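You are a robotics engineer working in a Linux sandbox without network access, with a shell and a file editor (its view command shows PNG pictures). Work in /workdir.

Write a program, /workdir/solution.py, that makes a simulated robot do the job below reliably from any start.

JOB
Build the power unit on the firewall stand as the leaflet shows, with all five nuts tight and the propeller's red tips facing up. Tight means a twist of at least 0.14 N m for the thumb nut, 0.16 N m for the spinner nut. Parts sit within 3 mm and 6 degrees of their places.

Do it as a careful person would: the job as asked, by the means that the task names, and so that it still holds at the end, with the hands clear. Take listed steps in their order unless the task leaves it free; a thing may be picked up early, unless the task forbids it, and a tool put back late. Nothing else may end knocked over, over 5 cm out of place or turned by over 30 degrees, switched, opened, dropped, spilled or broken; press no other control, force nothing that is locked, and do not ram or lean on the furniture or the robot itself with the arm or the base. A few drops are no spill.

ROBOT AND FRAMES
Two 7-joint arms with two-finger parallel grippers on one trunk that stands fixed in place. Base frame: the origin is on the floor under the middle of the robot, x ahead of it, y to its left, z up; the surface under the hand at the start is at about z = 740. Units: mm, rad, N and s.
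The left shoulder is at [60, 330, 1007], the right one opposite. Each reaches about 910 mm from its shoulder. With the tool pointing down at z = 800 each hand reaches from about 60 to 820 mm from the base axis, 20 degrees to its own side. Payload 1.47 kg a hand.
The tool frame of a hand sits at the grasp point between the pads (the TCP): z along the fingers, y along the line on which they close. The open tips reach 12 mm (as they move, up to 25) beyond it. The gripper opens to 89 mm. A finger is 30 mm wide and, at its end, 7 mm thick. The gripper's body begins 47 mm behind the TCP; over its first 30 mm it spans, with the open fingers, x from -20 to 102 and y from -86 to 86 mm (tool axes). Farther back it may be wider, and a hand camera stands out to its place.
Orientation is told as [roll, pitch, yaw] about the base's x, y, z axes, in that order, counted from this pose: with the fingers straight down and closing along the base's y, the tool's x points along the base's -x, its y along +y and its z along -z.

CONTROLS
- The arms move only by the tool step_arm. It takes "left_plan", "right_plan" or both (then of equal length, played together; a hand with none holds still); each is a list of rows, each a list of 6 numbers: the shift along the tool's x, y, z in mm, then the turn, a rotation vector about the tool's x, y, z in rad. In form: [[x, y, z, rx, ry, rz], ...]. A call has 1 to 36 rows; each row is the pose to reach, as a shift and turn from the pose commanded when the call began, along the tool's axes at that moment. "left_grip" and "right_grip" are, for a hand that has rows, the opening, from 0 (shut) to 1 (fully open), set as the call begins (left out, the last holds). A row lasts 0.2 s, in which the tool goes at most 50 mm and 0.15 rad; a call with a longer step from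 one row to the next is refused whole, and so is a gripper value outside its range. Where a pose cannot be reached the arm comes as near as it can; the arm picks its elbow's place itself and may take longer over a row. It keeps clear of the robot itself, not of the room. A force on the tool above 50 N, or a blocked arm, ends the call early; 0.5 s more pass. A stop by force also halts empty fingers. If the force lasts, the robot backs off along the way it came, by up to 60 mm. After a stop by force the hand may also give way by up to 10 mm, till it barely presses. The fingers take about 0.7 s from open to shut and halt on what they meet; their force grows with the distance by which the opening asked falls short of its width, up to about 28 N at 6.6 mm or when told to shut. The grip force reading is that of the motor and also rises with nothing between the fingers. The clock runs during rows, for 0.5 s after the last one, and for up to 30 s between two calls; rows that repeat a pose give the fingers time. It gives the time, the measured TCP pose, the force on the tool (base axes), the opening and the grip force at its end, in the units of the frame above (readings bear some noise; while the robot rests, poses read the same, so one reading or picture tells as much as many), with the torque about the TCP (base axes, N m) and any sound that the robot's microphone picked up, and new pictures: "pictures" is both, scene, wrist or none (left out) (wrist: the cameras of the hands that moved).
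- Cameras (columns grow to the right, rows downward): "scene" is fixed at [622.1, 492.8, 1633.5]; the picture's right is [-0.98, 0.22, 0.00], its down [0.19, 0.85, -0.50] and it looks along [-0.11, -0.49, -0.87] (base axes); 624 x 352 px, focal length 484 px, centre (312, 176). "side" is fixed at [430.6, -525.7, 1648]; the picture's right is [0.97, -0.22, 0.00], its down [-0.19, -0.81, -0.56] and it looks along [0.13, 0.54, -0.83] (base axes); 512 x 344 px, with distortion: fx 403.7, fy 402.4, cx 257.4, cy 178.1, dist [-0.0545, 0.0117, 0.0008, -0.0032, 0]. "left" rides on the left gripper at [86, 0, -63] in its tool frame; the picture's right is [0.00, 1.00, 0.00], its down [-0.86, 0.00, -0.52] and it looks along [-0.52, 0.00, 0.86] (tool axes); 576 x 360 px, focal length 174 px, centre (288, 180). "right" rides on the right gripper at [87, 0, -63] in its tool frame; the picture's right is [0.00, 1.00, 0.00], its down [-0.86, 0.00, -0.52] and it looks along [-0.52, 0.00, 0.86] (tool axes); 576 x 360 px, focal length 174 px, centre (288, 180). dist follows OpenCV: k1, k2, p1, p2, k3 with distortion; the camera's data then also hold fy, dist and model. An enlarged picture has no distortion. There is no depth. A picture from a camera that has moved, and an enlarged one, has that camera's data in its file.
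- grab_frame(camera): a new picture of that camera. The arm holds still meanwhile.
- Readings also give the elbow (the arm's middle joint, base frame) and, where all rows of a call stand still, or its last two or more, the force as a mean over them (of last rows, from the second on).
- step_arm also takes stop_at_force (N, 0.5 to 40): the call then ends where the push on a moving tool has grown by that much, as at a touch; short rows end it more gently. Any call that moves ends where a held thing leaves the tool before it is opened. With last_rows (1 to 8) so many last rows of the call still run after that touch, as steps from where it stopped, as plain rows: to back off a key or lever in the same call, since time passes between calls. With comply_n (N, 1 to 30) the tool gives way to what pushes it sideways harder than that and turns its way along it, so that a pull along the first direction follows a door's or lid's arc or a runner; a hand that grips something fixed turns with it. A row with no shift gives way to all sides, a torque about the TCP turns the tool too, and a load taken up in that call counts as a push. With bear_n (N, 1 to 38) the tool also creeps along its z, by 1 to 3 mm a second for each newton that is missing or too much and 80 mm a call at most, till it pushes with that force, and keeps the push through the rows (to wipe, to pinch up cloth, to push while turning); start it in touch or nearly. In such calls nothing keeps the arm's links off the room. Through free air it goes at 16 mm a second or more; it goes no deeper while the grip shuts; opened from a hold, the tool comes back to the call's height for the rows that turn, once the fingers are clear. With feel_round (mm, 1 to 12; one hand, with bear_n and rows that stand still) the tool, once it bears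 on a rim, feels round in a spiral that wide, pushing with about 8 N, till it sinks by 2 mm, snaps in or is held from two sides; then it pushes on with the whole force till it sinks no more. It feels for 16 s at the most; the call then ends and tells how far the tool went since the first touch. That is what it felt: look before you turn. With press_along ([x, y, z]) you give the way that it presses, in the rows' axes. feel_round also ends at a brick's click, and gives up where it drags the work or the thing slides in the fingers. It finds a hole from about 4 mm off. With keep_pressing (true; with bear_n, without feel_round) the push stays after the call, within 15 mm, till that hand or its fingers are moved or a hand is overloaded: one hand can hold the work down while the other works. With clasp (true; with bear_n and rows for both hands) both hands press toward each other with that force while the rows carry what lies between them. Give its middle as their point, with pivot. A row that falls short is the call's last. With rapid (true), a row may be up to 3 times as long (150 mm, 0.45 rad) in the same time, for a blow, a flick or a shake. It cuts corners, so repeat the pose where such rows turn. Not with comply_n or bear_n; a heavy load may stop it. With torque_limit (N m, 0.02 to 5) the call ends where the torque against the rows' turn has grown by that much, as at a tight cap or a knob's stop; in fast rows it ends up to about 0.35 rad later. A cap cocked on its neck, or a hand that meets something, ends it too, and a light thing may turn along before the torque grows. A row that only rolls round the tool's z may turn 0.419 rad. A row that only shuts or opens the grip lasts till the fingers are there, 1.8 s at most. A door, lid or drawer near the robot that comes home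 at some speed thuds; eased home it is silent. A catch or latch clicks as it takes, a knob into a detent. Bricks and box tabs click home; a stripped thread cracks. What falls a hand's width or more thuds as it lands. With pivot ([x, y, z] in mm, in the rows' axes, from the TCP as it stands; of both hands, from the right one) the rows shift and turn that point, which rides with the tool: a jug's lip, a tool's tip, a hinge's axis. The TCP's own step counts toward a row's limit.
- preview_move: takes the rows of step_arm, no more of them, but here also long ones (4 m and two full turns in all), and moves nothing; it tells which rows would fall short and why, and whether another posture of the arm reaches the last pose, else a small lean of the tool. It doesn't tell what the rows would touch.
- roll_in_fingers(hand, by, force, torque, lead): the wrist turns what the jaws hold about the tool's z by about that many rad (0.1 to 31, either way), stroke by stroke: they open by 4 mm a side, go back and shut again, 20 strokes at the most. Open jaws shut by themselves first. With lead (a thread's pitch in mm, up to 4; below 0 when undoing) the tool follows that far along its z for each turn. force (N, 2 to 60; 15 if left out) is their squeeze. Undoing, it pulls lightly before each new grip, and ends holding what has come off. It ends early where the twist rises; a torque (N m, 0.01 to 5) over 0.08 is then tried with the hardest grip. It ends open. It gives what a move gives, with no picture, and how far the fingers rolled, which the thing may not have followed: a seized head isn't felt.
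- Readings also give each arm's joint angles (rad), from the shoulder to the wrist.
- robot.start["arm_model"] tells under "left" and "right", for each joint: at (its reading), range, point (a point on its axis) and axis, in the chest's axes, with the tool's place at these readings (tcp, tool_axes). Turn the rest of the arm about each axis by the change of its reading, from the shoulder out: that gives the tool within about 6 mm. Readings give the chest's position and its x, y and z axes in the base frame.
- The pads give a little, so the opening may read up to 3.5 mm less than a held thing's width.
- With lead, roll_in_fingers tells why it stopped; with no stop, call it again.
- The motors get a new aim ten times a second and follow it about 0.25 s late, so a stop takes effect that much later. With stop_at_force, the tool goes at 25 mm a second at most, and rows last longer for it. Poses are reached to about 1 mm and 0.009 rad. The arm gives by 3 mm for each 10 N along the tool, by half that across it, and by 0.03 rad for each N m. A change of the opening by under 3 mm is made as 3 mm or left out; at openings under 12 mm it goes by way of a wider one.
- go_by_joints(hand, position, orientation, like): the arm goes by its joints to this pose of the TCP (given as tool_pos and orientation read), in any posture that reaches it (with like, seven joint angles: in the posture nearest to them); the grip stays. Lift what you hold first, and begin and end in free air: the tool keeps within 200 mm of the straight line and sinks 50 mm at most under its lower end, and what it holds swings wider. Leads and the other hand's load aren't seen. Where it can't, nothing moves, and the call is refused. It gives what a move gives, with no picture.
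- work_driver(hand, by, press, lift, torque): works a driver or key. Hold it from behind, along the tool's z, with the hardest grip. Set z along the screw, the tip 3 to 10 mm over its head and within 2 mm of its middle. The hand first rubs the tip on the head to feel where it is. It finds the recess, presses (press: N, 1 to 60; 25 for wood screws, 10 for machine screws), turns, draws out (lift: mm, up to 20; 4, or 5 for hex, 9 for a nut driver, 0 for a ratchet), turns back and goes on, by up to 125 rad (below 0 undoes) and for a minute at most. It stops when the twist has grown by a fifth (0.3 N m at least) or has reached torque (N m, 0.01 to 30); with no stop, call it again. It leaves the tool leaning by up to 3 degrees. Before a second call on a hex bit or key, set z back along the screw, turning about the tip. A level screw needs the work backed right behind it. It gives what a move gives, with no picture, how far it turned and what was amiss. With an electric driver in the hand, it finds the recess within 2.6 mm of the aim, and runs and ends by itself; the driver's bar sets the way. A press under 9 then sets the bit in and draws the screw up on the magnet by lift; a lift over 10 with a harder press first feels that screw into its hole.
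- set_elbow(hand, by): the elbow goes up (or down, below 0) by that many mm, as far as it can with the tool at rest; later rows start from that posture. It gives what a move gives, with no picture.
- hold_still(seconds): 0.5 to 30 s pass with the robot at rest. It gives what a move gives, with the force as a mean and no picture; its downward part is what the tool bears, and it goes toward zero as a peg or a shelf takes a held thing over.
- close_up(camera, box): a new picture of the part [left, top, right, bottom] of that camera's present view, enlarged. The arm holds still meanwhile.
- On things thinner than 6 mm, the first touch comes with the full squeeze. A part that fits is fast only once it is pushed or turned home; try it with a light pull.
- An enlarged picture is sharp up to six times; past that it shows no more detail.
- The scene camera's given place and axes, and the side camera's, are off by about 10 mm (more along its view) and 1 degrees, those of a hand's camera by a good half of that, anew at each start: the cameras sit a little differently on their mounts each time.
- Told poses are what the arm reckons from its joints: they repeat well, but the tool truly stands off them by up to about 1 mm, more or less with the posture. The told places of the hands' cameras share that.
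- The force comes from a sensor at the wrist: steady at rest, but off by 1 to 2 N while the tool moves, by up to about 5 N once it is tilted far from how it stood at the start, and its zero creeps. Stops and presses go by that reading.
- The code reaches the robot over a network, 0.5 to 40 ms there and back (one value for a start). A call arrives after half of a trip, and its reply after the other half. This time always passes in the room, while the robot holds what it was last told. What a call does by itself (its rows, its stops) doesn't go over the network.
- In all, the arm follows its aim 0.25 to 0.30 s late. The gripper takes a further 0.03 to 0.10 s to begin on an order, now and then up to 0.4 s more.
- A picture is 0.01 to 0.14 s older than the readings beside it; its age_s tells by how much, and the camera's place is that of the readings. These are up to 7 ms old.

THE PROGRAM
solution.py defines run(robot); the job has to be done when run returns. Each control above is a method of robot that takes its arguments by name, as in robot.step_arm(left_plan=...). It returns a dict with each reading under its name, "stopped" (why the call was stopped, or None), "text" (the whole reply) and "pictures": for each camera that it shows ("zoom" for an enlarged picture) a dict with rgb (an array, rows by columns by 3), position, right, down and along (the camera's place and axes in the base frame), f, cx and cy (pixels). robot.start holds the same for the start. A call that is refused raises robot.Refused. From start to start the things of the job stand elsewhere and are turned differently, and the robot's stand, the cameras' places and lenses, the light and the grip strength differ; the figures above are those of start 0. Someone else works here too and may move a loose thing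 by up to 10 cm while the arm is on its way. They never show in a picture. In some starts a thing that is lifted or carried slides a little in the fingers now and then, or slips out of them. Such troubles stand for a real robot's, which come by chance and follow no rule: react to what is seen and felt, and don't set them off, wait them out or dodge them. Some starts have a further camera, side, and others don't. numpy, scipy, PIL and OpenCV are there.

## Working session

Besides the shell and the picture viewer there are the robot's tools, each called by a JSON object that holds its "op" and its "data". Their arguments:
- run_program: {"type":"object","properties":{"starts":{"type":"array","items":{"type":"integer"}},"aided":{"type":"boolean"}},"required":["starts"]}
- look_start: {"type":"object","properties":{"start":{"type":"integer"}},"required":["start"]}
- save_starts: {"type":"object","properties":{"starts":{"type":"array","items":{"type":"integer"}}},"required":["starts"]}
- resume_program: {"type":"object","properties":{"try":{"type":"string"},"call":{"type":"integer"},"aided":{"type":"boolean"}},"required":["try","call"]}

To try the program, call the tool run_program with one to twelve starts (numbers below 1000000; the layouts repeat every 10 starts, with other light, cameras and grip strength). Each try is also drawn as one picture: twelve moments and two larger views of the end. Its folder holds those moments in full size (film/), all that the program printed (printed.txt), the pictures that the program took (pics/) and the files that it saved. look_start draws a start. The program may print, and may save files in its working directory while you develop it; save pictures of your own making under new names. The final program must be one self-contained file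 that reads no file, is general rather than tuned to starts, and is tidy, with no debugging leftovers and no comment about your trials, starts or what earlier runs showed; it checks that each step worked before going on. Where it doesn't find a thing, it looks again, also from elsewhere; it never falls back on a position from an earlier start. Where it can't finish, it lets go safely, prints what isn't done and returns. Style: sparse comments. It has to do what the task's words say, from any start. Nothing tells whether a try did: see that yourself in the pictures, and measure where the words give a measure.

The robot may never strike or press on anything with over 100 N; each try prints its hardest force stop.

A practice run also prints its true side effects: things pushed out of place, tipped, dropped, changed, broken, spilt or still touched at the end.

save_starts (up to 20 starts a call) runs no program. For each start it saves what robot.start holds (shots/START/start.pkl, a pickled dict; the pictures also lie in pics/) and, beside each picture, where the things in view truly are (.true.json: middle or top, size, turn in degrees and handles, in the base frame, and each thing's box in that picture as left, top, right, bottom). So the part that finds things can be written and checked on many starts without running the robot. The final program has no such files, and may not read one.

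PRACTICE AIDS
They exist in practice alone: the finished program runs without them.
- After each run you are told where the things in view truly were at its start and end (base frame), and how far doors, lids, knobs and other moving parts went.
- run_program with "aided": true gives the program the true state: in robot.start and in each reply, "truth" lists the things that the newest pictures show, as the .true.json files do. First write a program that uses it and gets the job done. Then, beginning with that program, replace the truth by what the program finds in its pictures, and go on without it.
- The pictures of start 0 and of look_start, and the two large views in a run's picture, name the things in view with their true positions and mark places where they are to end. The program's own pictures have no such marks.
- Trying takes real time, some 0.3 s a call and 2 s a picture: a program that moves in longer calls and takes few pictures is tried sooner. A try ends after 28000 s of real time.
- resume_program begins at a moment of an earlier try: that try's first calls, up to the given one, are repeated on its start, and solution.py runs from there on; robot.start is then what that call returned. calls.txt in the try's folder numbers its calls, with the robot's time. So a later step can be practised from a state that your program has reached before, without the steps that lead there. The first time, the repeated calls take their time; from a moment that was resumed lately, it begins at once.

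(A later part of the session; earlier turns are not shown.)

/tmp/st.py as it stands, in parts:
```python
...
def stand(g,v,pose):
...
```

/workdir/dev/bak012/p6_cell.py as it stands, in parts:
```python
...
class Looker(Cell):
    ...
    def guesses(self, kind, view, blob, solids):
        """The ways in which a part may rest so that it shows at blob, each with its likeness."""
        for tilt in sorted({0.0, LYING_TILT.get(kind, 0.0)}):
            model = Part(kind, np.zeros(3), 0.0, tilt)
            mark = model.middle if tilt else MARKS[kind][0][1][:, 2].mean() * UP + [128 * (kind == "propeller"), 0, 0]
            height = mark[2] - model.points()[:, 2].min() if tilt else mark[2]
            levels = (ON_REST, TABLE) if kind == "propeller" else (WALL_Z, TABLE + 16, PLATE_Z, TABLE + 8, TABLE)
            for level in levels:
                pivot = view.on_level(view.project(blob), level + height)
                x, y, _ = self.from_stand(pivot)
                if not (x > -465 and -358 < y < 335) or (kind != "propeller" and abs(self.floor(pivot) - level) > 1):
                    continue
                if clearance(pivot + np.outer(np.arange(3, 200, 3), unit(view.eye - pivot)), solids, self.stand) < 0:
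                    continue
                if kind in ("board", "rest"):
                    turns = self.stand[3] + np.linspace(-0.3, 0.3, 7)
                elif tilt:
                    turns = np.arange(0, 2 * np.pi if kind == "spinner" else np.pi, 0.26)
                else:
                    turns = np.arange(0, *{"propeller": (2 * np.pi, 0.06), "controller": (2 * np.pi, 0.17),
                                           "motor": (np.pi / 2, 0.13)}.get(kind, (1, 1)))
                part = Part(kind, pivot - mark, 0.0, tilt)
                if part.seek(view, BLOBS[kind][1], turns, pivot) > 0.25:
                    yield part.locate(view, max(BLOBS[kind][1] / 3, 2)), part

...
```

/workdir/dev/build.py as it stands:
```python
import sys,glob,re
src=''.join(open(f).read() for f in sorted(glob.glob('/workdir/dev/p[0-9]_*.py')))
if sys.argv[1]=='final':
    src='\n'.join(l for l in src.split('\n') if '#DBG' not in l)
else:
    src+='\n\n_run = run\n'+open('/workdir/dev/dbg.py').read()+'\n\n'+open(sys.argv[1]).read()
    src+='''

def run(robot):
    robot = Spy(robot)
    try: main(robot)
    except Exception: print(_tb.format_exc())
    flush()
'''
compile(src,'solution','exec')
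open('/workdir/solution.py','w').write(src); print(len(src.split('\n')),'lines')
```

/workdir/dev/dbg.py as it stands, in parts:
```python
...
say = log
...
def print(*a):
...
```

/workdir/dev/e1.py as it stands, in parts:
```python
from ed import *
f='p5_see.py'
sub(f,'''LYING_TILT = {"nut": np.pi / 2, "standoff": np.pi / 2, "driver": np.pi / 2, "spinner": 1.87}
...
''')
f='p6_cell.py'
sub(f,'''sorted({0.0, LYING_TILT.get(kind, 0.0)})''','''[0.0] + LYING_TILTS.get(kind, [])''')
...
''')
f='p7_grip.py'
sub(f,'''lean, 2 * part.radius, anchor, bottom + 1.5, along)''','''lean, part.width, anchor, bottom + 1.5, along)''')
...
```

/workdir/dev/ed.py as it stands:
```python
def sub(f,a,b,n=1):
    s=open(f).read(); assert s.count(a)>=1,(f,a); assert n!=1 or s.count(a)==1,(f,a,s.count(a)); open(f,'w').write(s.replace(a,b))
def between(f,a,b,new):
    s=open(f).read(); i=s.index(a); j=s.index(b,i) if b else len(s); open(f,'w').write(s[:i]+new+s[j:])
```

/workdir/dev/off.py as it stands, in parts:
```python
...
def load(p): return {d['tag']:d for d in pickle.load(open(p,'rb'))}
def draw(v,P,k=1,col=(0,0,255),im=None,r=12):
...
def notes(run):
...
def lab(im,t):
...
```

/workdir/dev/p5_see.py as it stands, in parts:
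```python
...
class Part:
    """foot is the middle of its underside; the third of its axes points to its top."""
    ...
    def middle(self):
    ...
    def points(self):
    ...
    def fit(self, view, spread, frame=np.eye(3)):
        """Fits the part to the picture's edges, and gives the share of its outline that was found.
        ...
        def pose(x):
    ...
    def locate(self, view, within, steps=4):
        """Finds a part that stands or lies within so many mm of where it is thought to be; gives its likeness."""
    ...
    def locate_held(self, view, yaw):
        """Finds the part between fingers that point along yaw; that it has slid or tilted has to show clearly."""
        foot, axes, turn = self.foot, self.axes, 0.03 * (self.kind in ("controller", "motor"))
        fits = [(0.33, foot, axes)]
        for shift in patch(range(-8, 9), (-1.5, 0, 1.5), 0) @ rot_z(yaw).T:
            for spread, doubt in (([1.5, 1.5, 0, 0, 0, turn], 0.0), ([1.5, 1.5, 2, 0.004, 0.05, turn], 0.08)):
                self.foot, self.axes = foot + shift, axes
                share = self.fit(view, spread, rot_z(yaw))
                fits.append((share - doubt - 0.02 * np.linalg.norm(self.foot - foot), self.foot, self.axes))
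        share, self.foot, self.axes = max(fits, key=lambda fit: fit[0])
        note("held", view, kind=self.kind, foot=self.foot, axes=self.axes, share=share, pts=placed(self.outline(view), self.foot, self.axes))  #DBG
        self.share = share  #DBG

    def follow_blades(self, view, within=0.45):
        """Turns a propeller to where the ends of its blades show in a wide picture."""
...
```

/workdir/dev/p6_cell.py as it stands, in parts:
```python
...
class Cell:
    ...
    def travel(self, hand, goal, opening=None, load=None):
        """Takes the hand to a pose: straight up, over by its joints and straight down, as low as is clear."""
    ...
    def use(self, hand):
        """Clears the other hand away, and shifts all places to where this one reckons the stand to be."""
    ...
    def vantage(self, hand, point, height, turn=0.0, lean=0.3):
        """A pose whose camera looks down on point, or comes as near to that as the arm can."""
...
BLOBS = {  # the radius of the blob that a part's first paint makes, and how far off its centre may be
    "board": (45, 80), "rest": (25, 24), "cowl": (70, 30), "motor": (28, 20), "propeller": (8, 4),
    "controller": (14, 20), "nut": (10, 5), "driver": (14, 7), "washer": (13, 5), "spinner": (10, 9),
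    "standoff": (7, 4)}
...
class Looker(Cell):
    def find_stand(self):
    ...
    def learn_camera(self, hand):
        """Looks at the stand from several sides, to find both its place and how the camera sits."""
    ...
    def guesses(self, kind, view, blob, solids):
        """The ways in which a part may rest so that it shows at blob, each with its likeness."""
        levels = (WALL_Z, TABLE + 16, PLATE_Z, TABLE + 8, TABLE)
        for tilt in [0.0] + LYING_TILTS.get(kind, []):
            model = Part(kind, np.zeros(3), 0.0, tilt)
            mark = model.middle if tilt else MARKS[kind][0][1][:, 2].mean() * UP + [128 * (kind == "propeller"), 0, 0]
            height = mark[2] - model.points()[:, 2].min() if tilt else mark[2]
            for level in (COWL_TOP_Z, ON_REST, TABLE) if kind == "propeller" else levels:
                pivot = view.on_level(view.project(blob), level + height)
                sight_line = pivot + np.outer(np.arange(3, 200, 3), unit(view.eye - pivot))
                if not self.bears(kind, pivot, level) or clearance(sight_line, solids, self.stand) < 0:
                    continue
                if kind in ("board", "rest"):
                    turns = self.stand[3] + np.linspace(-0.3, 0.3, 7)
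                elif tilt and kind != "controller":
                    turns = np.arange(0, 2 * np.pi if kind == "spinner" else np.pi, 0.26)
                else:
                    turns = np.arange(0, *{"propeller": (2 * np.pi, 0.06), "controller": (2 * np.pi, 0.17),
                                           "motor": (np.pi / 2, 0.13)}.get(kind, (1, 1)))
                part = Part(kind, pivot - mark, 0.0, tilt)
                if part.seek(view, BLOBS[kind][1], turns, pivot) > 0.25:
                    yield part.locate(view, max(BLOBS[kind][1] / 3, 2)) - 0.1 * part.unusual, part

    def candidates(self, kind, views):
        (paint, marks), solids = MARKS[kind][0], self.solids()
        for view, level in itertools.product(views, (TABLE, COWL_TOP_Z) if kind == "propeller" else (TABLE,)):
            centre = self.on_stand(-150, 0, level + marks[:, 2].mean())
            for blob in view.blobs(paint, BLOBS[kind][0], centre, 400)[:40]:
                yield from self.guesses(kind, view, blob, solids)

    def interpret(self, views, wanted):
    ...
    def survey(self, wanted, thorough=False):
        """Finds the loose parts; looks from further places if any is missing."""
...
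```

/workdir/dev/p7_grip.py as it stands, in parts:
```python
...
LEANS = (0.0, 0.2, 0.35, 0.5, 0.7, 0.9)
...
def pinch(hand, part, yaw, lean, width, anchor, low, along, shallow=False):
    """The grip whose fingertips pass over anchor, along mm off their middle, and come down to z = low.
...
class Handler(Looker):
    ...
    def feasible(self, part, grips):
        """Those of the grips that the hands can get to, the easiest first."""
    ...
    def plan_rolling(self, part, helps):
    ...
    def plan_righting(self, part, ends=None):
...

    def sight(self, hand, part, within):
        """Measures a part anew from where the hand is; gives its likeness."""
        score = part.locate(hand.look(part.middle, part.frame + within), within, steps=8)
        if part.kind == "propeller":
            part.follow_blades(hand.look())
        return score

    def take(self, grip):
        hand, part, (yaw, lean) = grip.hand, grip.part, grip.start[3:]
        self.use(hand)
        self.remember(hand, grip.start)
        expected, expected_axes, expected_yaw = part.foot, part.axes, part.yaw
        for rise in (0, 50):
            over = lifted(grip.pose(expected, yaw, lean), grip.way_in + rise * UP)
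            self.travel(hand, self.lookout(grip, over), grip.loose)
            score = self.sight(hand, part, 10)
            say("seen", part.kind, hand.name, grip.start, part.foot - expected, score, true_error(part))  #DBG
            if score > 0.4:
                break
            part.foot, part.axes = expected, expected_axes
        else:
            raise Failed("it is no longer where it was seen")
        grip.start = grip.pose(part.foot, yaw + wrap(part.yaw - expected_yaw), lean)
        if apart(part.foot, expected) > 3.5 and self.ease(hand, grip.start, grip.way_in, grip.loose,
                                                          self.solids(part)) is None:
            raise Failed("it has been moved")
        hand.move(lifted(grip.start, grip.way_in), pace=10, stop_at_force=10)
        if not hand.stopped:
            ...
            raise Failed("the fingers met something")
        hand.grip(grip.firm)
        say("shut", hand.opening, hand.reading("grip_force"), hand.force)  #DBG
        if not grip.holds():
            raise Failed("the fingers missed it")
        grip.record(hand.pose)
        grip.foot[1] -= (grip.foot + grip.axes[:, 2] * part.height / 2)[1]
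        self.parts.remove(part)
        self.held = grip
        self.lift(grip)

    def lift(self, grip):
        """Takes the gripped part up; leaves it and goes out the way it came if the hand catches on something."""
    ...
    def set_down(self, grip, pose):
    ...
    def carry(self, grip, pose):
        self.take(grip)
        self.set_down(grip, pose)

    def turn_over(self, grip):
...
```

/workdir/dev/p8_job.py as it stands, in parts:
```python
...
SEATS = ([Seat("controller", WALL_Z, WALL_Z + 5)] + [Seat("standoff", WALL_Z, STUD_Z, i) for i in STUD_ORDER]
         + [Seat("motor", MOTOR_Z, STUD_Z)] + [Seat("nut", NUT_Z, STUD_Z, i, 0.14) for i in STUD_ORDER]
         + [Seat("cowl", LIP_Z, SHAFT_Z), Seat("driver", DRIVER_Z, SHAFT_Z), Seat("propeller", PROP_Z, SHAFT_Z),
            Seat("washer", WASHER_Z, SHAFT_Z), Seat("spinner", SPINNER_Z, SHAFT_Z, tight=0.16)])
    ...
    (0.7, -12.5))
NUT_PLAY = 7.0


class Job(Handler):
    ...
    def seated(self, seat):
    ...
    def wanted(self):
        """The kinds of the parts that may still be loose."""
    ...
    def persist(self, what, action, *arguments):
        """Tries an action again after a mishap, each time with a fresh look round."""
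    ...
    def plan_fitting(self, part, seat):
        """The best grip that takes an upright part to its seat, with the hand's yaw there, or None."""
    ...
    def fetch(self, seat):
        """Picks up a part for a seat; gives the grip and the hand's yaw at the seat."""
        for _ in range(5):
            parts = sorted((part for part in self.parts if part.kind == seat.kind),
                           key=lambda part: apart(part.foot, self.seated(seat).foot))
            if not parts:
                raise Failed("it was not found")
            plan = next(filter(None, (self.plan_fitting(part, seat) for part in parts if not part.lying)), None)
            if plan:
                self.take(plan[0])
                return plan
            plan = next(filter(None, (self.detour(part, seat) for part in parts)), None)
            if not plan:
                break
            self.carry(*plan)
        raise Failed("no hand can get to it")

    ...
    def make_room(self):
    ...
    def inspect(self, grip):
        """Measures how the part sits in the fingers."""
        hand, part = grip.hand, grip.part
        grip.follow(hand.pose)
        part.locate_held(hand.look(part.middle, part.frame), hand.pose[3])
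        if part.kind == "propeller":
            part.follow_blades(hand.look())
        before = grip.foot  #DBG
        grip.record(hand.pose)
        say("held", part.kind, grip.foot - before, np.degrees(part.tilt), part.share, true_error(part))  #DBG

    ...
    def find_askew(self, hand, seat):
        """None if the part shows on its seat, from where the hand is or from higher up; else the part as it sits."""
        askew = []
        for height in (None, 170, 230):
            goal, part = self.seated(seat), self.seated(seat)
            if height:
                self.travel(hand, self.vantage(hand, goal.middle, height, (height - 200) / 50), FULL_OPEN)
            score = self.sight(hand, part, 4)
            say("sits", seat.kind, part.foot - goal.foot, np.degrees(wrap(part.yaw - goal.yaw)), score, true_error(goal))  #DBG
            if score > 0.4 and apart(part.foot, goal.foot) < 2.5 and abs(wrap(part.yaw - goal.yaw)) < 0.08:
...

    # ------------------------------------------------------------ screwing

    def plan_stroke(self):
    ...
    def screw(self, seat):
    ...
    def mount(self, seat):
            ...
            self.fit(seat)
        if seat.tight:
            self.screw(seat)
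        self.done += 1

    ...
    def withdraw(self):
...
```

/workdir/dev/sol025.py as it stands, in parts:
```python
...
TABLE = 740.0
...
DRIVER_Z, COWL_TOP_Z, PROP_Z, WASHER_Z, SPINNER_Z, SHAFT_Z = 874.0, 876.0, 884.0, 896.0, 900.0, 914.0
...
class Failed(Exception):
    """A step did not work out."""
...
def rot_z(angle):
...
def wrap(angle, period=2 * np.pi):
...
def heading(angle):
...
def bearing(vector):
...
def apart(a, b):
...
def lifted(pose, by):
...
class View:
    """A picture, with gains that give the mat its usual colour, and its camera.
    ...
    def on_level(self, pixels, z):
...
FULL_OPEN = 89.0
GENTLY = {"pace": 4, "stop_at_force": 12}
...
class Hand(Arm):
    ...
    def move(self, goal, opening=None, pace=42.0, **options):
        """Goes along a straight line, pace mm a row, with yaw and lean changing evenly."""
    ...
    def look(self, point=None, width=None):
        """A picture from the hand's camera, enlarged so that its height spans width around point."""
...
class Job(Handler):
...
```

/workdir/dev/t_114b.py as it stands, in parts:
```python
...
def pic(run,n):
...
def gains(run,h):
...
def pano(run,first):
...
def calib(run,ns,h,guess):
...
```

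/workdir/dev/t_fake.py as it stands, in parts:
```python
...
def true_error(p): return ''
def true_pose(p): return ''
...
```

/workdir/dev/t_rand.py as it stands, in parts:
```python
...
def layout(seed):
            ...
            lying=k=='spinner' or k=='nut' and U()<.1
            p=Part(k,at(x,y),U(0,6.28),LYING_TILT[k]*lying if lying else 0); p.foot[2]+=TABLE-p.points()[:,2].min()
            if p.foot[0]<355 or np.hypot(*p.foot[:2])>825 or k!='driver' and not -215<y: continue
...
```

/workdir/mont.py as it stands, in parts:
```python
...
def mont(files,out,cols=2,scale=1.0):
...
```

```bash
cd /workdir/dev; sed -i 's/LYING_TILT\[k\]/LYING_TILTS[k][0]/' t_rand.py; cat > t_114c.py <<'E'
from t_114b import *
run='025_start114'; C=pickle.load(open('c114.pkl','rb'))
def fmt(G): return ' '.join(f'{s*100:.0f}({p.middle[0]:.0f},{p.middle[1]:.0f},y{np.degrees(p.yaw):.0f},t{np.degrees(p.tilt):.0f},{p.axes[2,0]:.0f})' for s,p in sorted(G,key=lambda g:-g[0])[:10])
for f in (74,81,87,137,143,162,169,190):
    L=Job.__new__(Job); L.stand=C['right'][1]; L.built=[]; L.parts=[]; L.holders=[]
    p=pano(run,f); h='left' if p['position'][1]>L.stand[1] else 'right'
    v=View(p,C[h][0],gains(run,h)); v.eye=v.eye+L.stand[:3]-C[h][1][:3]
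    t=time.time(); print(f,fmt(L.candidates('controller',[v])),round(time.time()-t,1))
run='025_start113'
C={'left':calib(run,(7,10,14,17,21,24),'left',[690,-50,796]),'right':calib(run,(31,34,38,41,45,48),'right',[690,-50,796])}
pickle.dump(C,open('c113.pkl','wb')); print(C)
E
OMP_NUM_THREADS=1 python3 t_114c.py &
cat > t_rival.py <<'E'
from off import *
import time
def fmt(G): return ' '.join(f'{(s+.1*p.unusual)*100:.0f}(y{np.degrees(p.yaw):.0f},t{np.degrees(p.tilt):.0f})' for s,p in sorted(G,key=lambda g:-g[0]-.1*g[1].unusual)[:3])
for run in sys.argv[2:]:
    run=os.path.basename(run); N=notes(run); S=[d for d in N if d['tag']=='pano']
    L=Job.__new__(Job); L.built=[]; L.parts=[]; L.holders=[]; L.stand=S[0]['stand']
    for d in N:
        if d['tag']=='locate' and d['kind'] in sys.argv[1].split(',') and d['foot'][2]<770:
            p=Part(d['kind'],d['foot']); p.axes=d['axes']
            if p.points()[:,2].min()>744: continue
            t=time.time(); G=list(L.guesses(p.kind,d['v'],p.middle,[]))
            other=[(s+.1*q.unusual) for s,q in G if q.axes[:,2]@p.axes[:,2]<0.7 and not (p.kind in('nut','standoff','driver') and q.lying==p.lying)]
            print(run,d['n'],p.kind,f"own {d['share']*100:.0f} y{np.degrees(p.yaw):.0f} t{np.degrees(p.tilt):.0f} |",fmt(G),'| margin',round(100*(d['share']-max(other+[0]))),round(time.time()-t,1),flush=True)
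E
OMP_NUM_THREADS=1 python3 t_rival.py spinner,controller ../runs/01[6-9]_*[0-9] 2>&1 | grep -v Warn; wait
```

```text
016_start60 84 controller own 89 y-64 t0 | 89(y-64,t0) 55(y-62,t180) 45(y-251,t90) | margin 34 0.4
016_start60 1004 spinner own 82 y-16 t107 | 81(y-16,t107) 63(y-0,t0) | margin 19 0.1
016_start60 1021 spinner own 54 y-0 t0 | 54(y-0,t0) 33(y-270,t107) | margin 21 0.1
016_start62 82 controller own 86 y-254 t0 | 86(y-254,t0) 56(y-72,t180) 45(y-78,t90) | margin 31 0.4
016_start62 1401 spinner own 81 y14 t107 | 81(y14,t107) 61(y0,t0) | margin 20 0.1
016_start62 1418 spinner own 66 y0 t0 | 66(y0,t0) 30(y89,t107) | margin 35 0.1
016_start63 140 controller own 92 y-11 t0 | 93(y-11,t0) 69(y-191,t180) 65(y-192,t90) | margin 23 0.4
016_start63 1047 spinner own 68 y-238 t107 | 69(y-239,t107) 57(y0,t0) | margin 11 0.1
016_start63 1063 spinner own 74 y0 t0 | 74(y0,t0) 44(y-175,t107) | margin 30 0.1
016_start66 82 controller own 9 y-27 t0 |  | margin 9 0.3
016_start66 85 controller own 5 y-43 t0 |  | margin 5 0.3
016_start66 128 controller own 91 y-32 t0 | 90(y-32,t0) 51(y-212,t90) 48(y-211,t90) | margin 40 0.3
016_start66 1095 spinner own 75 y-9 t107 | 74(y-9,t107) 58(y-0,t0) | margin 16 0.1
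016_start66 1109 spinner own 80 y39 t107 | 79(y39,t107) 58(y-0,t0) | margin 22 0.1
016_start66 1126 spinner own 56 y-0 t0 | 56(y0,t0) 36(y-170,t107) | margin 19 0.1
016_start69 132 controller own 88 y-80 t0 | 88(y-80,t0) 59(y-258,t180) 42(y-88,t90) | margin 30 0.3
016_start69 912 spinner own 80 y-55 t107 | 80(y-55,t107) 65(y0,t0) | margin 15 0.1
016_start69 928 spinner own 75 y0 t0 | 75(y-0,t0) 51(y-141,t107) | margin 24 0.1
Traceback (most recent call last):
  File "/workdir/dev/t_rival.py", line 5, in <module>
    run=os.path.basename(run); N=notes(run); S=[d for d in N if d['tag']=='pano']
                                 ~~~~~^^^^^
  File "/workdir/dev/off.py", line 19, in notes
    N=pickle.load(open(f'/workdir/runs/{run}/notes.pkl','rb'))
                  ~~~~^^^^^^^^^^^^^^^^^^^^^^^^^^^^^^^^^^^^^^^
FileNotFoundError: [Errno 2] No such file or directory: '/workdir/runs/017_start70/notes.pkl'
74  0.1
81 78(471,192,y-180,t0,0) 50(480,195,y-176,t90,-1) 45(481,195,y-1,t90,1) 39(473,194,y-179,t180,0) 0.5
87 89(471,192,y-179,t0,0) 56(473,184,y1,t90,1) 42(469,191,y-2,t180,-0) 41(468,187,y-20,t90,-1) 0.4
137 65(395,161,y-18,t90,-1) 64(396,161,y-195,t90,1) 64(396,161,y-195,t90,1) 58(394,160,y-15,t90,-1) 49(381,159,y-193,t180,0) 48(381,160,y-194,t180,-0) 43(393,161,y-192,t0,-0) 42(393,159,y-194,t0,0) 0.7
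143 68(395,160,y-194,t90,1) 67(395,160,y-194,t90,1) 57(395,160,y-14,t90,-1) 56(395,160,y-14,t90,-1) 42(387,167,y-194,t180,-0) 41(387,167,y-194,t180,0) 37(399,164,y-12,t0,-0) 35(399,164,y-194,t0,-0) 0.8
162  0.1
169 64(395,159,y-194,t90,1) 64(395,159,y-194,t90,1) 47(392,160,y-194,t90,-1) 39(400,179,y-14,t90,-1) 37(400,157,y-12,t0,0) 37(400,157,y-12,t0,0) 30(390,158,y-195,t180,-0) 28(390,158,y-194,t180,-0) 0.8
190 71(395,161,y-194,t90,1) 71(395,161,y-194,t90,1) 65(395,161,y-14,t90,-1) 43(392,173,y-194,t180,0) 40(392,174,y-194,t180,0) 39(400,180,y-14,t90,-1) 38(391,170,y-194,t0,0) 38(391,170,y-194,t0,0) 0.8
{'left': (array([ -0.86,   1.05, -12.06,  -0.01,   0.01,   0.  ]), array([690.06, -50.2 ,  -0.  ,   0.  ]), np.float64(0.8384387351778656)), 'right': (array([ 4.83, -1.49,  1.54, -0.  ,  0.  ,  0.  ]), array([689.41, -50.61,   0.  ,  -0.  ]), np.float64(0.9044265593561368))}
```

```bash
cd /workdir/dev; cat > e2.py <<'E'
from ed import *
f='p6_cell.py'
sub(f,'''yield part.locate(view, max(BLOBS[kind][1] / 3, 2)) - 0.1 * part.unusual, part''','''yield part.locate(view, max(BLOBS[kind][1] / 3, 2)), part''')
sub(f,'''                yield from self.guesses(kind, view, blob, solids)
''','''                for score, part in self.guesses(kind, view, blob, solids):
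                    yield score - 0.1 * part.unusual, part
''')
E
python3 e2.py; cat > t_rival.py <<'E'
from off import *
import time,collections
def fmt(G): return ' '.join(f'{(s)*100:.0f}(y{np.degrees(p.yaw):.0f},t{np.degrees(p.tilt):.0f})' for s,p in sorted(G,key=lambda g:-g[0])[:3])
D=collections.defaultdict(list)
for run in sys.argv[2:]:
    run=run.split('/')[-2]; N=notes(run); S=[d for d in N if d['tag']=='pano']
    if not S: continue
    L=Job.__new__(Job); L.built=[]; L.parts=[]; L.holders=[]; L.stand=S[0]['stand']
    for d in N:
        if d['tag']=='locate' and d['kind'] in sys.argv[1].split(',') and d['foot'][2]<770:
            p=Part(d['kind'],d['foot']); p.axes=d['axes']
            lev=p.points()[:,2].min()
            L.bears=lambda k,pt,level: abs(level-lev)<4
            G=list(L.guesses(p.kind,d['v'],p.middle,[]))
            other=[s for s,q in G if q.axes[:,2]@p.axes[:,2]<0.7 and not (p.kind in('nut','standoff','driver') and q.lying==p.lying)]
            m=round(100*(d['share']-max(other+[0]))); a=round(100*(d['share']-max([s for s,_ in G]+[0])))
            if d['share']>0.4: D[p.kind,bool(p.lying)].append(m)
            if m<8 and G or a<-4: print(run,d['n'],p.kind,f"own {d['share']*100:.0f} y{np.degrees(p.yaw):.0f} t{np.degrees(p.tilt):.0f} |",fmt(G),'| margin',m,a,flush=True)
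for k,v in D.items(): print(k,len(v),sorted(v)[:8])
E
OMP_NUM_THREADS=1 python3 t_rival.py spinner,controller,nut,standoff,driver ../runs/01[6-9]_*/notes.pkl ../runs/02*/notes.pkl 2>&1 | grep -v Warn &
cat > t_113c.py <<'E'
from t_114b import *
run='025_start113'; C=pickle.load(open('c113.pkl','rb'))
def fmt(G): return ' '.join(f'{s*100:.0f}({p.middle[0]:.0f},{p.middle[1]:.0f},y{np.degrees(p.yaw):.0f},t{np.degrees(p.tilt):.0f})' for s,p in sorted(G,key=lambda g:-g[0])[:10])
L=Job.__new__(Job); L.stand=C['right'][1]; L.built=[]; L.parts=[]; L.holders=[]
for n in (868,884,1004,1022,1124,1143):
    for h in C:
        v=View(pic(run,n),C[h][0],gains(run,h))
        if abs(v.f/174)>0: 
            c=v.on_level([288,180],756); print(n,h,c,fmt(L.guesses('spinner',v,c,[])))
for n,h in itertools.product((892,1150),C):
    v=View(pic(run,n),C[h][0],gains(run,h)); p=Part('spinner',[690,-50,927]); p.locate_held(v,bearing(v.axes[:,0])-np.pi/2); print(n,h,p.share,p.foot)
for n,h in itertools.product((841,847),C):
    v=View(pic(run,n),C[h][0],gains(run,h))
    for y in (0,0.5,1.2,-1):
        p=Part('propeller',[690,-50,884 if n==847 else 927],y); p.follow_blades(v,np.pi/2); print(n,h,y,np.degrees(wrap(p.yaw,np.pi)))
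E
OMP_NUM_THREADS=1 python3 t_113c.py; wait
```

```text
868 left [ 456.22 -235.26  756.  ] 60(460,-237,y-0,t0) 53(454,-223,y-243,t107)
868 right [ 452.93 -240.66  756.  ] 70(449,-227,y-240,t107) 61(457,-243,y0,t0)
884 left [363.4 -34.  756. ] 52(350,-28,y-10,t107) 51(360,-30,y-0,t0)
884 right [369.23 -38.68 756.  ] 61(355,-34,y-21,t107) 54(358,-34,y0,t0)
1004 left [373.62 -45.72 756.  ] 64(374,-52,y73,t107) 56(372,-53,y0,t0)
1004 right [379.2  -42.58 756.  ] 72(378,-44,y79,t107) 57(379,-48,y0,t0)
1022 left [366.04 -45.27 756.  ] 61(362,-40,y0,t0) 41(363,-48,y-83,t107)
1022 right [370.68 -39.41 756.  ] 64(367,-36,y-0,t0) 35(369,-43,y-97,t107)
1124 left [446.38  33.53 756.  ] 82(442,37,y-30,t107) 59(441,40,y0,t0)
1124 right [447.01  27.98 756.  ] 65(431,39,y-216,t107) 63(445,31,y-0,t0)
1143 left [371.48  43.06 756.  ] 58(374,47,y-0,t0) 43(371,45,y-149,t107)
1143 right [378.62  40.69 756.  ] 66(382,44,y-0,t0) 39(378,42,y-166,t107)
892 left 0.34374573182733553 [690.36 -49.36 927.  ]
892 right 0.35308374916957647 [686.86 -50.48 927.  ]
1150 left 0.3824036795906672 [690.19 -48.3  927.  ]
1150 right 0.7281293413229883 [688.85 -51.14 926.57]
841 left 0 0.30685849113688973
841 left 0.5 0.3068584911375004
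841 left 1.2 0.3068584911383401
841 left -1 0.3068584911356557
841 right 0 0.06265030283674698
841 right 0.5 0.06265030283734493
841 right 1.2 0.06265030283819732
841 right -1 0.06265030283552565
847 left 0 0.4514165932776798
847 left 0.5 0.4514165932782904
847 left 1.2 0.45141659327914285
847 left -1 0.45141659327645844
847 right 0 0.15483439939382412
847 right 0.5 0.15483439939443477
847 right 1.2 0.15483439939528718
847 right -1 0.15483439939262822
017_start77 854 spinner own 35 y-150 t107 | 48(y-153,t107) 46(y0,t0) | margin -11 -14
017_start77 857 spinner own 45 y-163 t107 | 51(y-0,t0) 46(y-158,t107) | margin -6 -6
017_start78 84 controller own 11 y-87 t0 | 37(y-24,t0) 36(y-252,t90) 29(y-140,t90) | margin -25 -26
017_start78 87 controller own 11 y-93 t0 | 37(y77,t90) 34(y-140,t90) 31(y-55,t0) | margin -27 -27
017_start82 663 nut own 72 y12 t90 | 82(y12,t90) 51(y0,t0) | margin 21 -10
017_start82 678 nut own 79 y-0 t90 | 85(y-0,t90) 72(y0,t0) | margin 7 -6
Traceback (most recent call last):
  File "/workdir/dev/t_rival.py", line 6, in <module>
    run=run.split('/')[-2]; N=notes(run); S=[d for d in N if d['tag']=='pano']
                              ~~~~~^^^^^
  File "/workdir/dev/off.py", line 22, in notes
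    j=json.load(open(f'/workdir/runs/{run}/pics/000_{h}.json')); j['rgb']=cv2.imread(f'/workdir/runs/{run}/pics/000_{h}.png')[...,::-1]; G[h]=View(j,np.zeros(6)).gains
                ~~~~^^^^^^^^^^^^^^^^^^^^^^^^^^^^^^^^^^^^^^^^^^
FileNotFoundError: [Errno 2] No such file or directory: '/workdir/runs/022_start107/pics/000_left.json'
```

```bash
cd /workdir/dev; cat > e3.py <<'E'
from ed import *
f='p5_see.py'
sub(f,'''that it has slid or tilted has to show clearly."""''','''that it has slid or tilted has to show clearly.

        Gives the share of its outline that was found.
        """''')
sub(f,'''        self.share = share  #DBG
''','''        self.share = share  #DBG
        return share
''')
f='p7_grip.py'
between(f,'    def sight(self','        hand, part, (yaw, lean) = grip.hand','''    def sight(self, hand, part, within):
        """Measures a part anew from where the hand is; gives its likeness and the picture."""
        view = hand.look(part.middle, part.frame + within)
        score = part.locate(view, within, steps=8)
        if part.kind == "propeller":
            part.follow_blades(hand.look())
        return score, view

    def rests_otherwise(self, part, view, score):
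        """Whether the picture fits the part better when it is tipped or turned otherwise; if so, takes that pose."""
        guesses = self.guesses(part.kind, view, part.middle, []) if part.kind in ("controller", "spinner") else []
        likeness, rival = max(guesses, key=lambda guess: guess[0], default=(0, None))
        if likeness < max(score + 0.03, 0.55) or np.abs(rival.axes - part.axes).max() < 0.3:
            return False
        say("otherwise", part.kind, score, likeness, rival.middle, rival.yaw, rival.tilt, true_error(rival))  #DBG
        part.foot, part.axes = rival.foot, rival.axes
        return True

    def take(self, grip):
        """Picks the part up; tells False, and leaves it, if it turns out to rest in another way."""
''')
sub(f,'''            score = self.sight(hand, part, 10)
''','''            score, view = self.sight(hand, part, 10)
''')
sub(f,'''            if score > 0.4:
                break
            part.foot, part.axes = expected''','''            if self.rests_otherwise(part, view, score):
                return False
            if score > 0.4:
                break
            part.foot, part.axes = expected''')
sub(f,'''        self.held = grip
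        self.lift(grip)
''','''        self.held = grip
        self.lift(grip)
        return True
''')
sub(f,'''        self.take(grip)
        self.set_down(grip, pose)
''','''        if self.take(grip):
            self.set_down(grip, pose)
''')
f='p8_job.py'
between(f,'''        for _ in range(5):
            parts = sorted''','''        raise Failed("no hand can get to it")''','''        for _ in range(8):
            parts = sorted((part for part in self.parts if part.kind == seat.kind),
                           key=lambda part: apart(part.foot, self.seated(seat).foot))
            if not parts:
                raise Failed("it was not found")
            plan = next(filter(None, (self.plan_fitting(part, seat) for part in parts if not part.lying)), None)
            if not plan:
                detour = next(filter(None, (self.detour(part, seat) for part in parts)), None)
                if not detour:
                    break
                self.carry(*detour)
            elif self.take(plan[0]):
                return plan
''')
sub(f,'''        part.locate_held(hand.look(part.middle, part.frame), hand.pose[3])
''','''        share = part.locate_held(hand.look(part.middle, part.frame), hand.pose[3])
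        if part.kind == "spinner" and share < 0.42:
            raise Failed("it does not hang upright in the fingers")
''')
sub(f,'''            score = self.sight(hand, part, 4)
''','''            score, _ = self.sight(hand, part, 4)
''')
sub(f,'''    # ------------------------------------------------------------ screwing
''','''    def sight_propeller(self):
        """The mounted propeller, and how far it shows turned from its place."""
        hand = min(self.hands, key=lambda hand: apart(hand.tcp, self.stand))
        propeller = next(part for part in self.built if part.kind == "propeller")
        self.use(hand)
        self.travel(hand, self.vantage(hand, propeller.middle, 230), FULL_OPEN)
        propeller.follow_blades(hand.look(), np.pi / 2)
        say("propeller", np.degrees(wrap(propeller.yaw - self.stand[3], np.pi)), true_pose(propeller))  #DBG
        return propeller, wrap(propeller.yaw - self.stand[3], np.pi)

    def align_propeller(self):
        """If the propeller has been pushed round, draws it back by narrowing the fingers round a blade."""
        for _ in range(12):
            propeller, error = self.sight_propeller()
            if abs(error) < 0.06:
                return
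            yaws = propeller.yaw - np.clip(error, -0.2, 0.2) + np.array([0, np.pi])
            grips = self.feasible(propeller, [
                grip for hand, blade, yaw, lean in itertools.product(self.hands, yaws, yaws, LEANS)
                for grip in pinch(hand, propeller, yaw, lean, FULL_OPEN - 12, propeller.foot + 105 * heading(blade),
                                  PROP_Z - 4, 0)])
            if not grips:
                break
            grip, hand = grips[0], grips[0].hand
            self.use(hand)
            self.travel(hand, lifted(grip.start, grip.way_in), FULL_OPEN)
            hand.move(grip.start, **GENTLY)
            say("blade", hand.name, grip.start, hand.stopped)  #DBG
            if not hand.stopped:
                hand.grip(BLADE_WIDTH)
                say("blade", hand.opening, hand.force)  #DBG
                hand.grip(FULL_OPEN)
            hand.move(lifted(grip.start, grip.way_in), pace=15)
        raise Failed("the propeller stays turned")

    # ------------------------------------------------------------ screwing
''')
sub(f,'''NUT_PLAY = 7.0
''','''NUT_PLAY = 7.0
BLADE_WIDTH = 25.0
''')
sub(f,'''        if seat.tight:
            self.screw(seat)
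''','''        if seat.kind == "spinner":
            self.align_propeller()
        if seat.tight:
            self.screw(seat)
        if seat.kind == "spinner" and abs(self.sight_propeller()[1]) > 0.09:
            raise Failed("the propeller has turned with it")
''')
E
python3 e3.py; cat > x10.py <<'E'
def main(robot):
    global ATTEMPTS
    ATTEMPTS = 3
    job = Job(robot)
    job.find_stand()
    for hand in job.hands[::-1]:
        job.learn_camera(hand)
    job.survey(job.wanted())
    if abs(job.stand[1]) > 25:
        for turns in (2, 1):
            for _ in range(turns):
                part = next(p for p in job.parts if p.kind == "controller"); tilt = part.tilt
                plan = job.plan_rolling(part, lambda rolled: rolled.tilt > tilt + 1)
                job.carry(*plan)
                job.hands[0].look(); say("rolled", part.tilt, true_error(part))
            job.survey(job.wanted())
            part = next(p for p in job.parts if p.kind == "controller"); say("found", part.tilt, part.yaw, true_error(part))
            if turns == 2:
                while part.lying:
                    job.carry(*job.plan_righting(part))
                    job.hands[0].look(); say("righted", part.tilt, true_error(part))
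        job.persist(SEATS[0], job.mount, SEATS[0])
        part = next(p for p in job.parts if p.kind == "spinner")
        if part.lying:
            part.foot = 2 * part.middle - part.foot; part.axes = rot_z(np.pi) @ part.axes; part.foot[2] = 0; part.foot[2] = TABLE - part.points()[:, 2].min()
            for _ in range(4):
                if not part.lying: break
                job.carry(*job.detour(part, SEATS[-1]))
    else:
        job.make_room()
        for seat in SEATS[1:6] + SEATS[10:14]:
            job.fit(seat)
        job.fit(SEATS[14])
        real = job.stand[3]
        for wrong in (0.5, -0.19):
            for h in job.hands: h.stand[3] += wrong
            job.solids_ = job.solids
            def solids(but=None):
                job.stand[3] -= wrong
                try: return job.solids_(but)
                finally: job.stand[3] += wrong
            for h in job.hands: h.stand[3] -= wrong
            sight = job.sight_propeller
            def false_sight():
                p, e = sight(); return p, e - wrong
            job.sight_propeller = false_sight
            job.align_propeller()
            job.sight_propeller = sight
            job.align_propeller()
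    job.withdraw()
E
python3 build.py x10.py
```

```text
2033 lines
```

{"op": "run_program", "data": {"starts": [20,24], "aided": true}}

```text
start 20: the program ran to its end; ended at 531 s after 375 calls; force stops 0; side effects: none; picture: runs/026_start20/film.png
truly, at the start (base frame, mm): speed controller middle [534.0, 211.0, 747.0], turned 26.0 degrees; standoff middle [447.0, -150.0, 752.0], turned 146.0 degrees; standoff middle [589.0, -212.0, 752.0], turned 147.0 degrees; standoff middle [475.0, 168.0, 752.0], turned 7.0 degrees; standoff middle [431.0, -51.0, 752.0], turned -56.0 degrees; outrunner motor middle [747.0, -180.0, 786.0], turned -107.0 degrees; round cowl middle [697.0, 182.0, 784.0], turned 29.0 degrees; propeller driver middle [740.0, -323.0, 745.0], turned 77.0 degrees; wooden propeller middle [630.0, -275.0, 768.0], turned -90.0 degrees; propeller washer middle [501.0, -96.0, 758.0], turned -90.0 degrees; thumb nut middle [443.0, -110.0, 746.0], turned 97.0 degrees; thumb nut middle [549.0, 129.0, 749.0], turned 2.0 degrees; thumb nut middle [361.0, -31.0, 746.0], turned -170.0 degrees; thumb nut middle [392.0, 131.0, 746.0], turned 23.0 degrees; spinner nut middle [623.0, -164.0, 752.0], turned 12.0 degrees; peg board middle [525.0, 0.0, 749.0], turned -90.0 degrees
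truly, at the end (base frame, mm): speed controller middle [534.0, 211.0, 747.0], turned 26.0 degrees; standoff middle [647.0, -43.0, 808.0], turned 139.0 degrees; standoff middle [732.0, 42.0, 808.0], turned 47.0 degrees; standoff middle [647.0, 42.0, 808.0], turned -54.0 degrees; outrunner motor middle [691.0, 0.0, 867.0], turned -90.0 degrees; round cowl middle [690.0, 0.0, 832.0], turned 10.0 degrees; propeller driver middle [691.0, 0.0, 879.0], turned 167.0 degrees; wooden propeller middle [691.0, 0.0, 890.0], turned -90.0 degrees; propeller washer middle [691.0, 0.0, 898.0], turned -88.0 degrees; thumb nut middle [443.0, -110.0, 746.0], turned 97.0 degrees; thumb nut middle [549.0, 129.0, 749.0], turned 2.0 degrees; thumb nut middle [361.0, -31.0, 746.0], turned -170.0 degrees; thumb nut middle [392.0, 131.0, 746.0], turned 23.0 degrees; spinner nut middle [691.0, 0.0, 926.0], turned 136.0 degrees; main wheel middle [515.0, -361.0, 771.0], turned -90.0 degrees; main wheel middle [515.0, -445.0, 771.0], turned -90.0 degrees

start 24: the program ran to its end; ended at 216 s after 156 calls; force stops 0; side effects: pu control is still touched; picture: runs/026_start24/film.png
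truly, at the start (base frame, mm): speed controller middle [472.0, 192.0, 747.0], turned -89.0 degrees; standoff middle [501.0, -12.0, 760.0], turned 141.0 degrees; standoff middle [582.0, 57.0, 752.0], turned 75.0 degrees; standoff middle [756.0, 53.0, 752.0], turned 86.0 degrees; standoff middle [806.0, -132.0, 752.0], turned 67.0 degrees; outrunner motor middle [668.0, -216.0, 786.0], turned 178.0 degrees; round cowl middle [656.0, 168.0, 784.0], turned -96.0 degrees; propeller driver middle [447.0, 35.0, 745.0], turned 65.0 degrees; wooden propeller middle [555.0, -338.0, 768.0], turned -96.0 degrees; propeller washer middle [507.0, -174.0, 758.0], turned -89.0 degrees; thumb nut middle [508.0, -117.0, 754.0], turned 37.0 degrees; thumb nut middle [541.0, 227.0, 746.0], turned -176.0 degrees; thumb nut middle [419.0, -23.0, 746.0], turned 178.0 degrees; thumb nut middle [764.0, -226.0, 746.0], turned 79.0 degrees; spinner nut middle [422.0, -147.0, 752.0], turned 74.0 degrees; peg board middle [529.0, -78.0, 749.0], turned -89.0 degrees
truly, at the end (base frame, mm): speed controller middle [350.0, 80.0, 747.0], turned -168.0 degrees; standoff middle [501.0, -12.0, 760.0], turned 141.0 degrees; standoff middle [582.0, 57.0, 752.0], turned 75.0 degrees; standoff middle [756.0, 53.0, 752.0], turned 86.0 degrees; standoff middle [806.0, -132.0, 752.0], turned 67.0 degrees; outrunner motor middle [668.0, -216.0, 786.0], turned 178.0 degrees; round cowl middle [656.0, 168.0, 784.0], turned -96.0 degrees; propeller driver middle [447.0, 35.0, 745.0], turned 65.0 degrees; wooden propeller middle [555.0, -338.0, 768.0], turned -96.0 degrees; propeller washer middle [507.0, -174.0, 758.0], turned -89.0 degrees; thumb nut middle [508.0, -117.0, 754.0], turned 37.0 degrees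; thumb nut middle [541.0, 227.0, 746.0], turned -176.0 degrees; thumb nut middle [419.0, -23.0, 746.0], turned 178.0 degrees; thumb nut middle [764.0, -226.0, 746.0], turned 79.0 degrees; spinner nut middle [422.0, -147.0, 752.0], turned 74.0 degrees; peg board middle [529.0, -78.0, 749.0], turned -89.0 degrees
[156] Traceback (most recent call last):
  File "solution.py", line 2030, in run
    try: main(robot)
         ~~~~^^^^^^^
  File "solution.py", line 1995, in main
    job.carry(*job.plan_righting(part))
    ~~~~~~~~~^^^^^^^^^^^^^^^^^^^^^^^^^^
  File "solution.py", line 1469, in carry
    if self.take(grip):
       ~~~~~~~~~^^^^^^
  File "solution.py", line 1418, in take
    raise Failed("the fingers missed it")
<run_path>.Failed: the fingers missed it
```

```bash
cd /workdir/dev; cut -c1-220 ../runs/026_start24/log.txt | grep -v "^ \|^Tra" | tail -22; grep -A40 "held spinner" ../runs/026_start20/log.txt | cut -c1-200; cat > t_n.py <<'E'
from off import *
N=[d for d in notes(sys.argv[1]) if d['tag'] in sys.argv[2].split(',') and d['n']>=int(sys.argv[3])]
mont([lab(draw(d['v'],d['pts']),f"{d['n']} {d['kind']} {d['share']:.2f}") for d in N[:12]],'/workdir/dev/mn.png',3)
E
python3 t_n.py 026_start24 locate 0
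```

```text
[21 24s] calib left 6 [689.39 -50.21  -0.    -0.  ] 0.87
[41 50s] calib right 6 [689.08 -49.22   0.    -0.  ] 0.9
[79 72s] survey 15 of 15 boar89(528,-78,740) rest76(554,-339,740) cont88(472,191,740) prop87(554,-339,762) moto75(668,-216,740) cowl68(654,168,740) nut95(419,-23,740) nut93(541,227,740) wash93(506,-175,756) stan93(500,-1
[84 111s] seen controller right [465.44 191.21 764.97   0.02  -0.15] [-0.76 -0.25  0.  ] 0.78 ERR [-1.4  0.   0. ] t0 y-1
[87 116s] shut 55.2 27.9 [-0.4 -0.6 -0.2]
[95 129s] set down controller [352.19  64.31 765.82   4.89   1.1 ] None
[96 129s] rolled 1.57 ERR [-1.   3.7  0. ] t90 y0
[100 135s] seen controller right [348.95  84.81 764.97  -1.4   -0.15] [-0.44 -4.71  0.  ] 0.65 ERR [-1.4 -1.1 -0. ] t90 y0
[103 141s] shut 54.8 27.7 [-0.5 -0.7  2.7]
[111 154s] set down controller [350.79  71.18 764.6    4.89   1.1 ] None
[112 154s] rolled 3.14 ERR [-0.9  0.8 -2.7] t172 y-2
[150 178s] survey 15 of 15 boar89(529,-78,740) rest77(554,-339,740) prop88(554,-338,762) moto73(668,-216,740) contL70(349,80,752) cowl68(654,168,740) nut95(419,-23,740) nut94(541,227,740) wash93(506,-175,756) stan93(755,
[150 178s] found 3.14 -1.37 ERR [-1.4  1.5 -2.7] t172 y179
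[153 211s] seen controller left [349.84  74.33 764.97   1.77  -0.15] [ 0.78  1.39 -0.  ] 0.71 ERR [-0.6  2.8 -2.7] t172 y-173
[156 216s] shut 58.4 27.8 [ 0.  -0.3  0.4]
[156 216s] PRINT Traceback (most recent call last):
<run_path>.Failed: the fingers missed it

[156 216s] real 457.62
[282 417s] held spinner [-0.28  0.71 -0.03] 1.0 0.72 ERR [ 1.  -1.2  0.3] t0
[285 422s]   down [ 0.7  -0.17] [0.2 0.1 0.6] 7.76 True
[290 428s] propeller -0.57 [691.  -1. 890.] y0
[295 436s] blade right [587.49 -20.62 896.42  -2.95   0.  ] None
[296 437s] blade 25.3 [0.  0.1 0.1]
[302 443s] propeller 10.0 [691.   0. 890.] y11
[305 448s] blade right [590.47 -39.27 896.42  -2.77   0.  ] None
[306 449s] blade 24.3 [-0.1  0.1  0.2]
[312 455s] propeller 20.55 [691.   0. 890.] y21
[315 461s] blade right [596.03 -51.2  896.42  -2.64   0.  ] None
[316 461s] blade 25.3 [ 0.  -0.1  0.3]
[321 467s] propeller 26.82 [691.   0. 890.] y28
[324 468s] propeller 26.73 [691.   0. 890.] y28
[327 473s] blade right [586.91 -28.51 896.42  -2.88   0.  ] None
[328 475s] blade 24.3 [-0.3  0.   0.3]
[334 480s] propeller 14.12 [691.   0. 890.] y15
[337 485s] blade right [583.35  -5.72 896.42  -3.1    0.  ] None
[338 487s] blade 25.0 [0.  0.  0.2]
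[344 492s] propeller 2.05 [691.   0. 890.] y3
[347 494s] propeller 2.04 [691.   0. 890.] y3
[352 503s] blade left [584.68  16.33 896.42  -3.31   0.  ] None
[353 504s] blade 25.3 [-0.2  0.  -0.2]
[359 510s] propeller -8.66 [691.   0. 890.] y-8
[362 512s] propeller -8.62 [691.   0. 890.] y-8
[367 522s] blade right [585.59  -0.79 896.42  -3.14   0.  ] None
[368 523s] blade 25.3 [-0.3 -0.1 -0.1]
[373 528s] propeller -0.84 [691.   0. 890.] y0
[375 531s] real 1124.94
```

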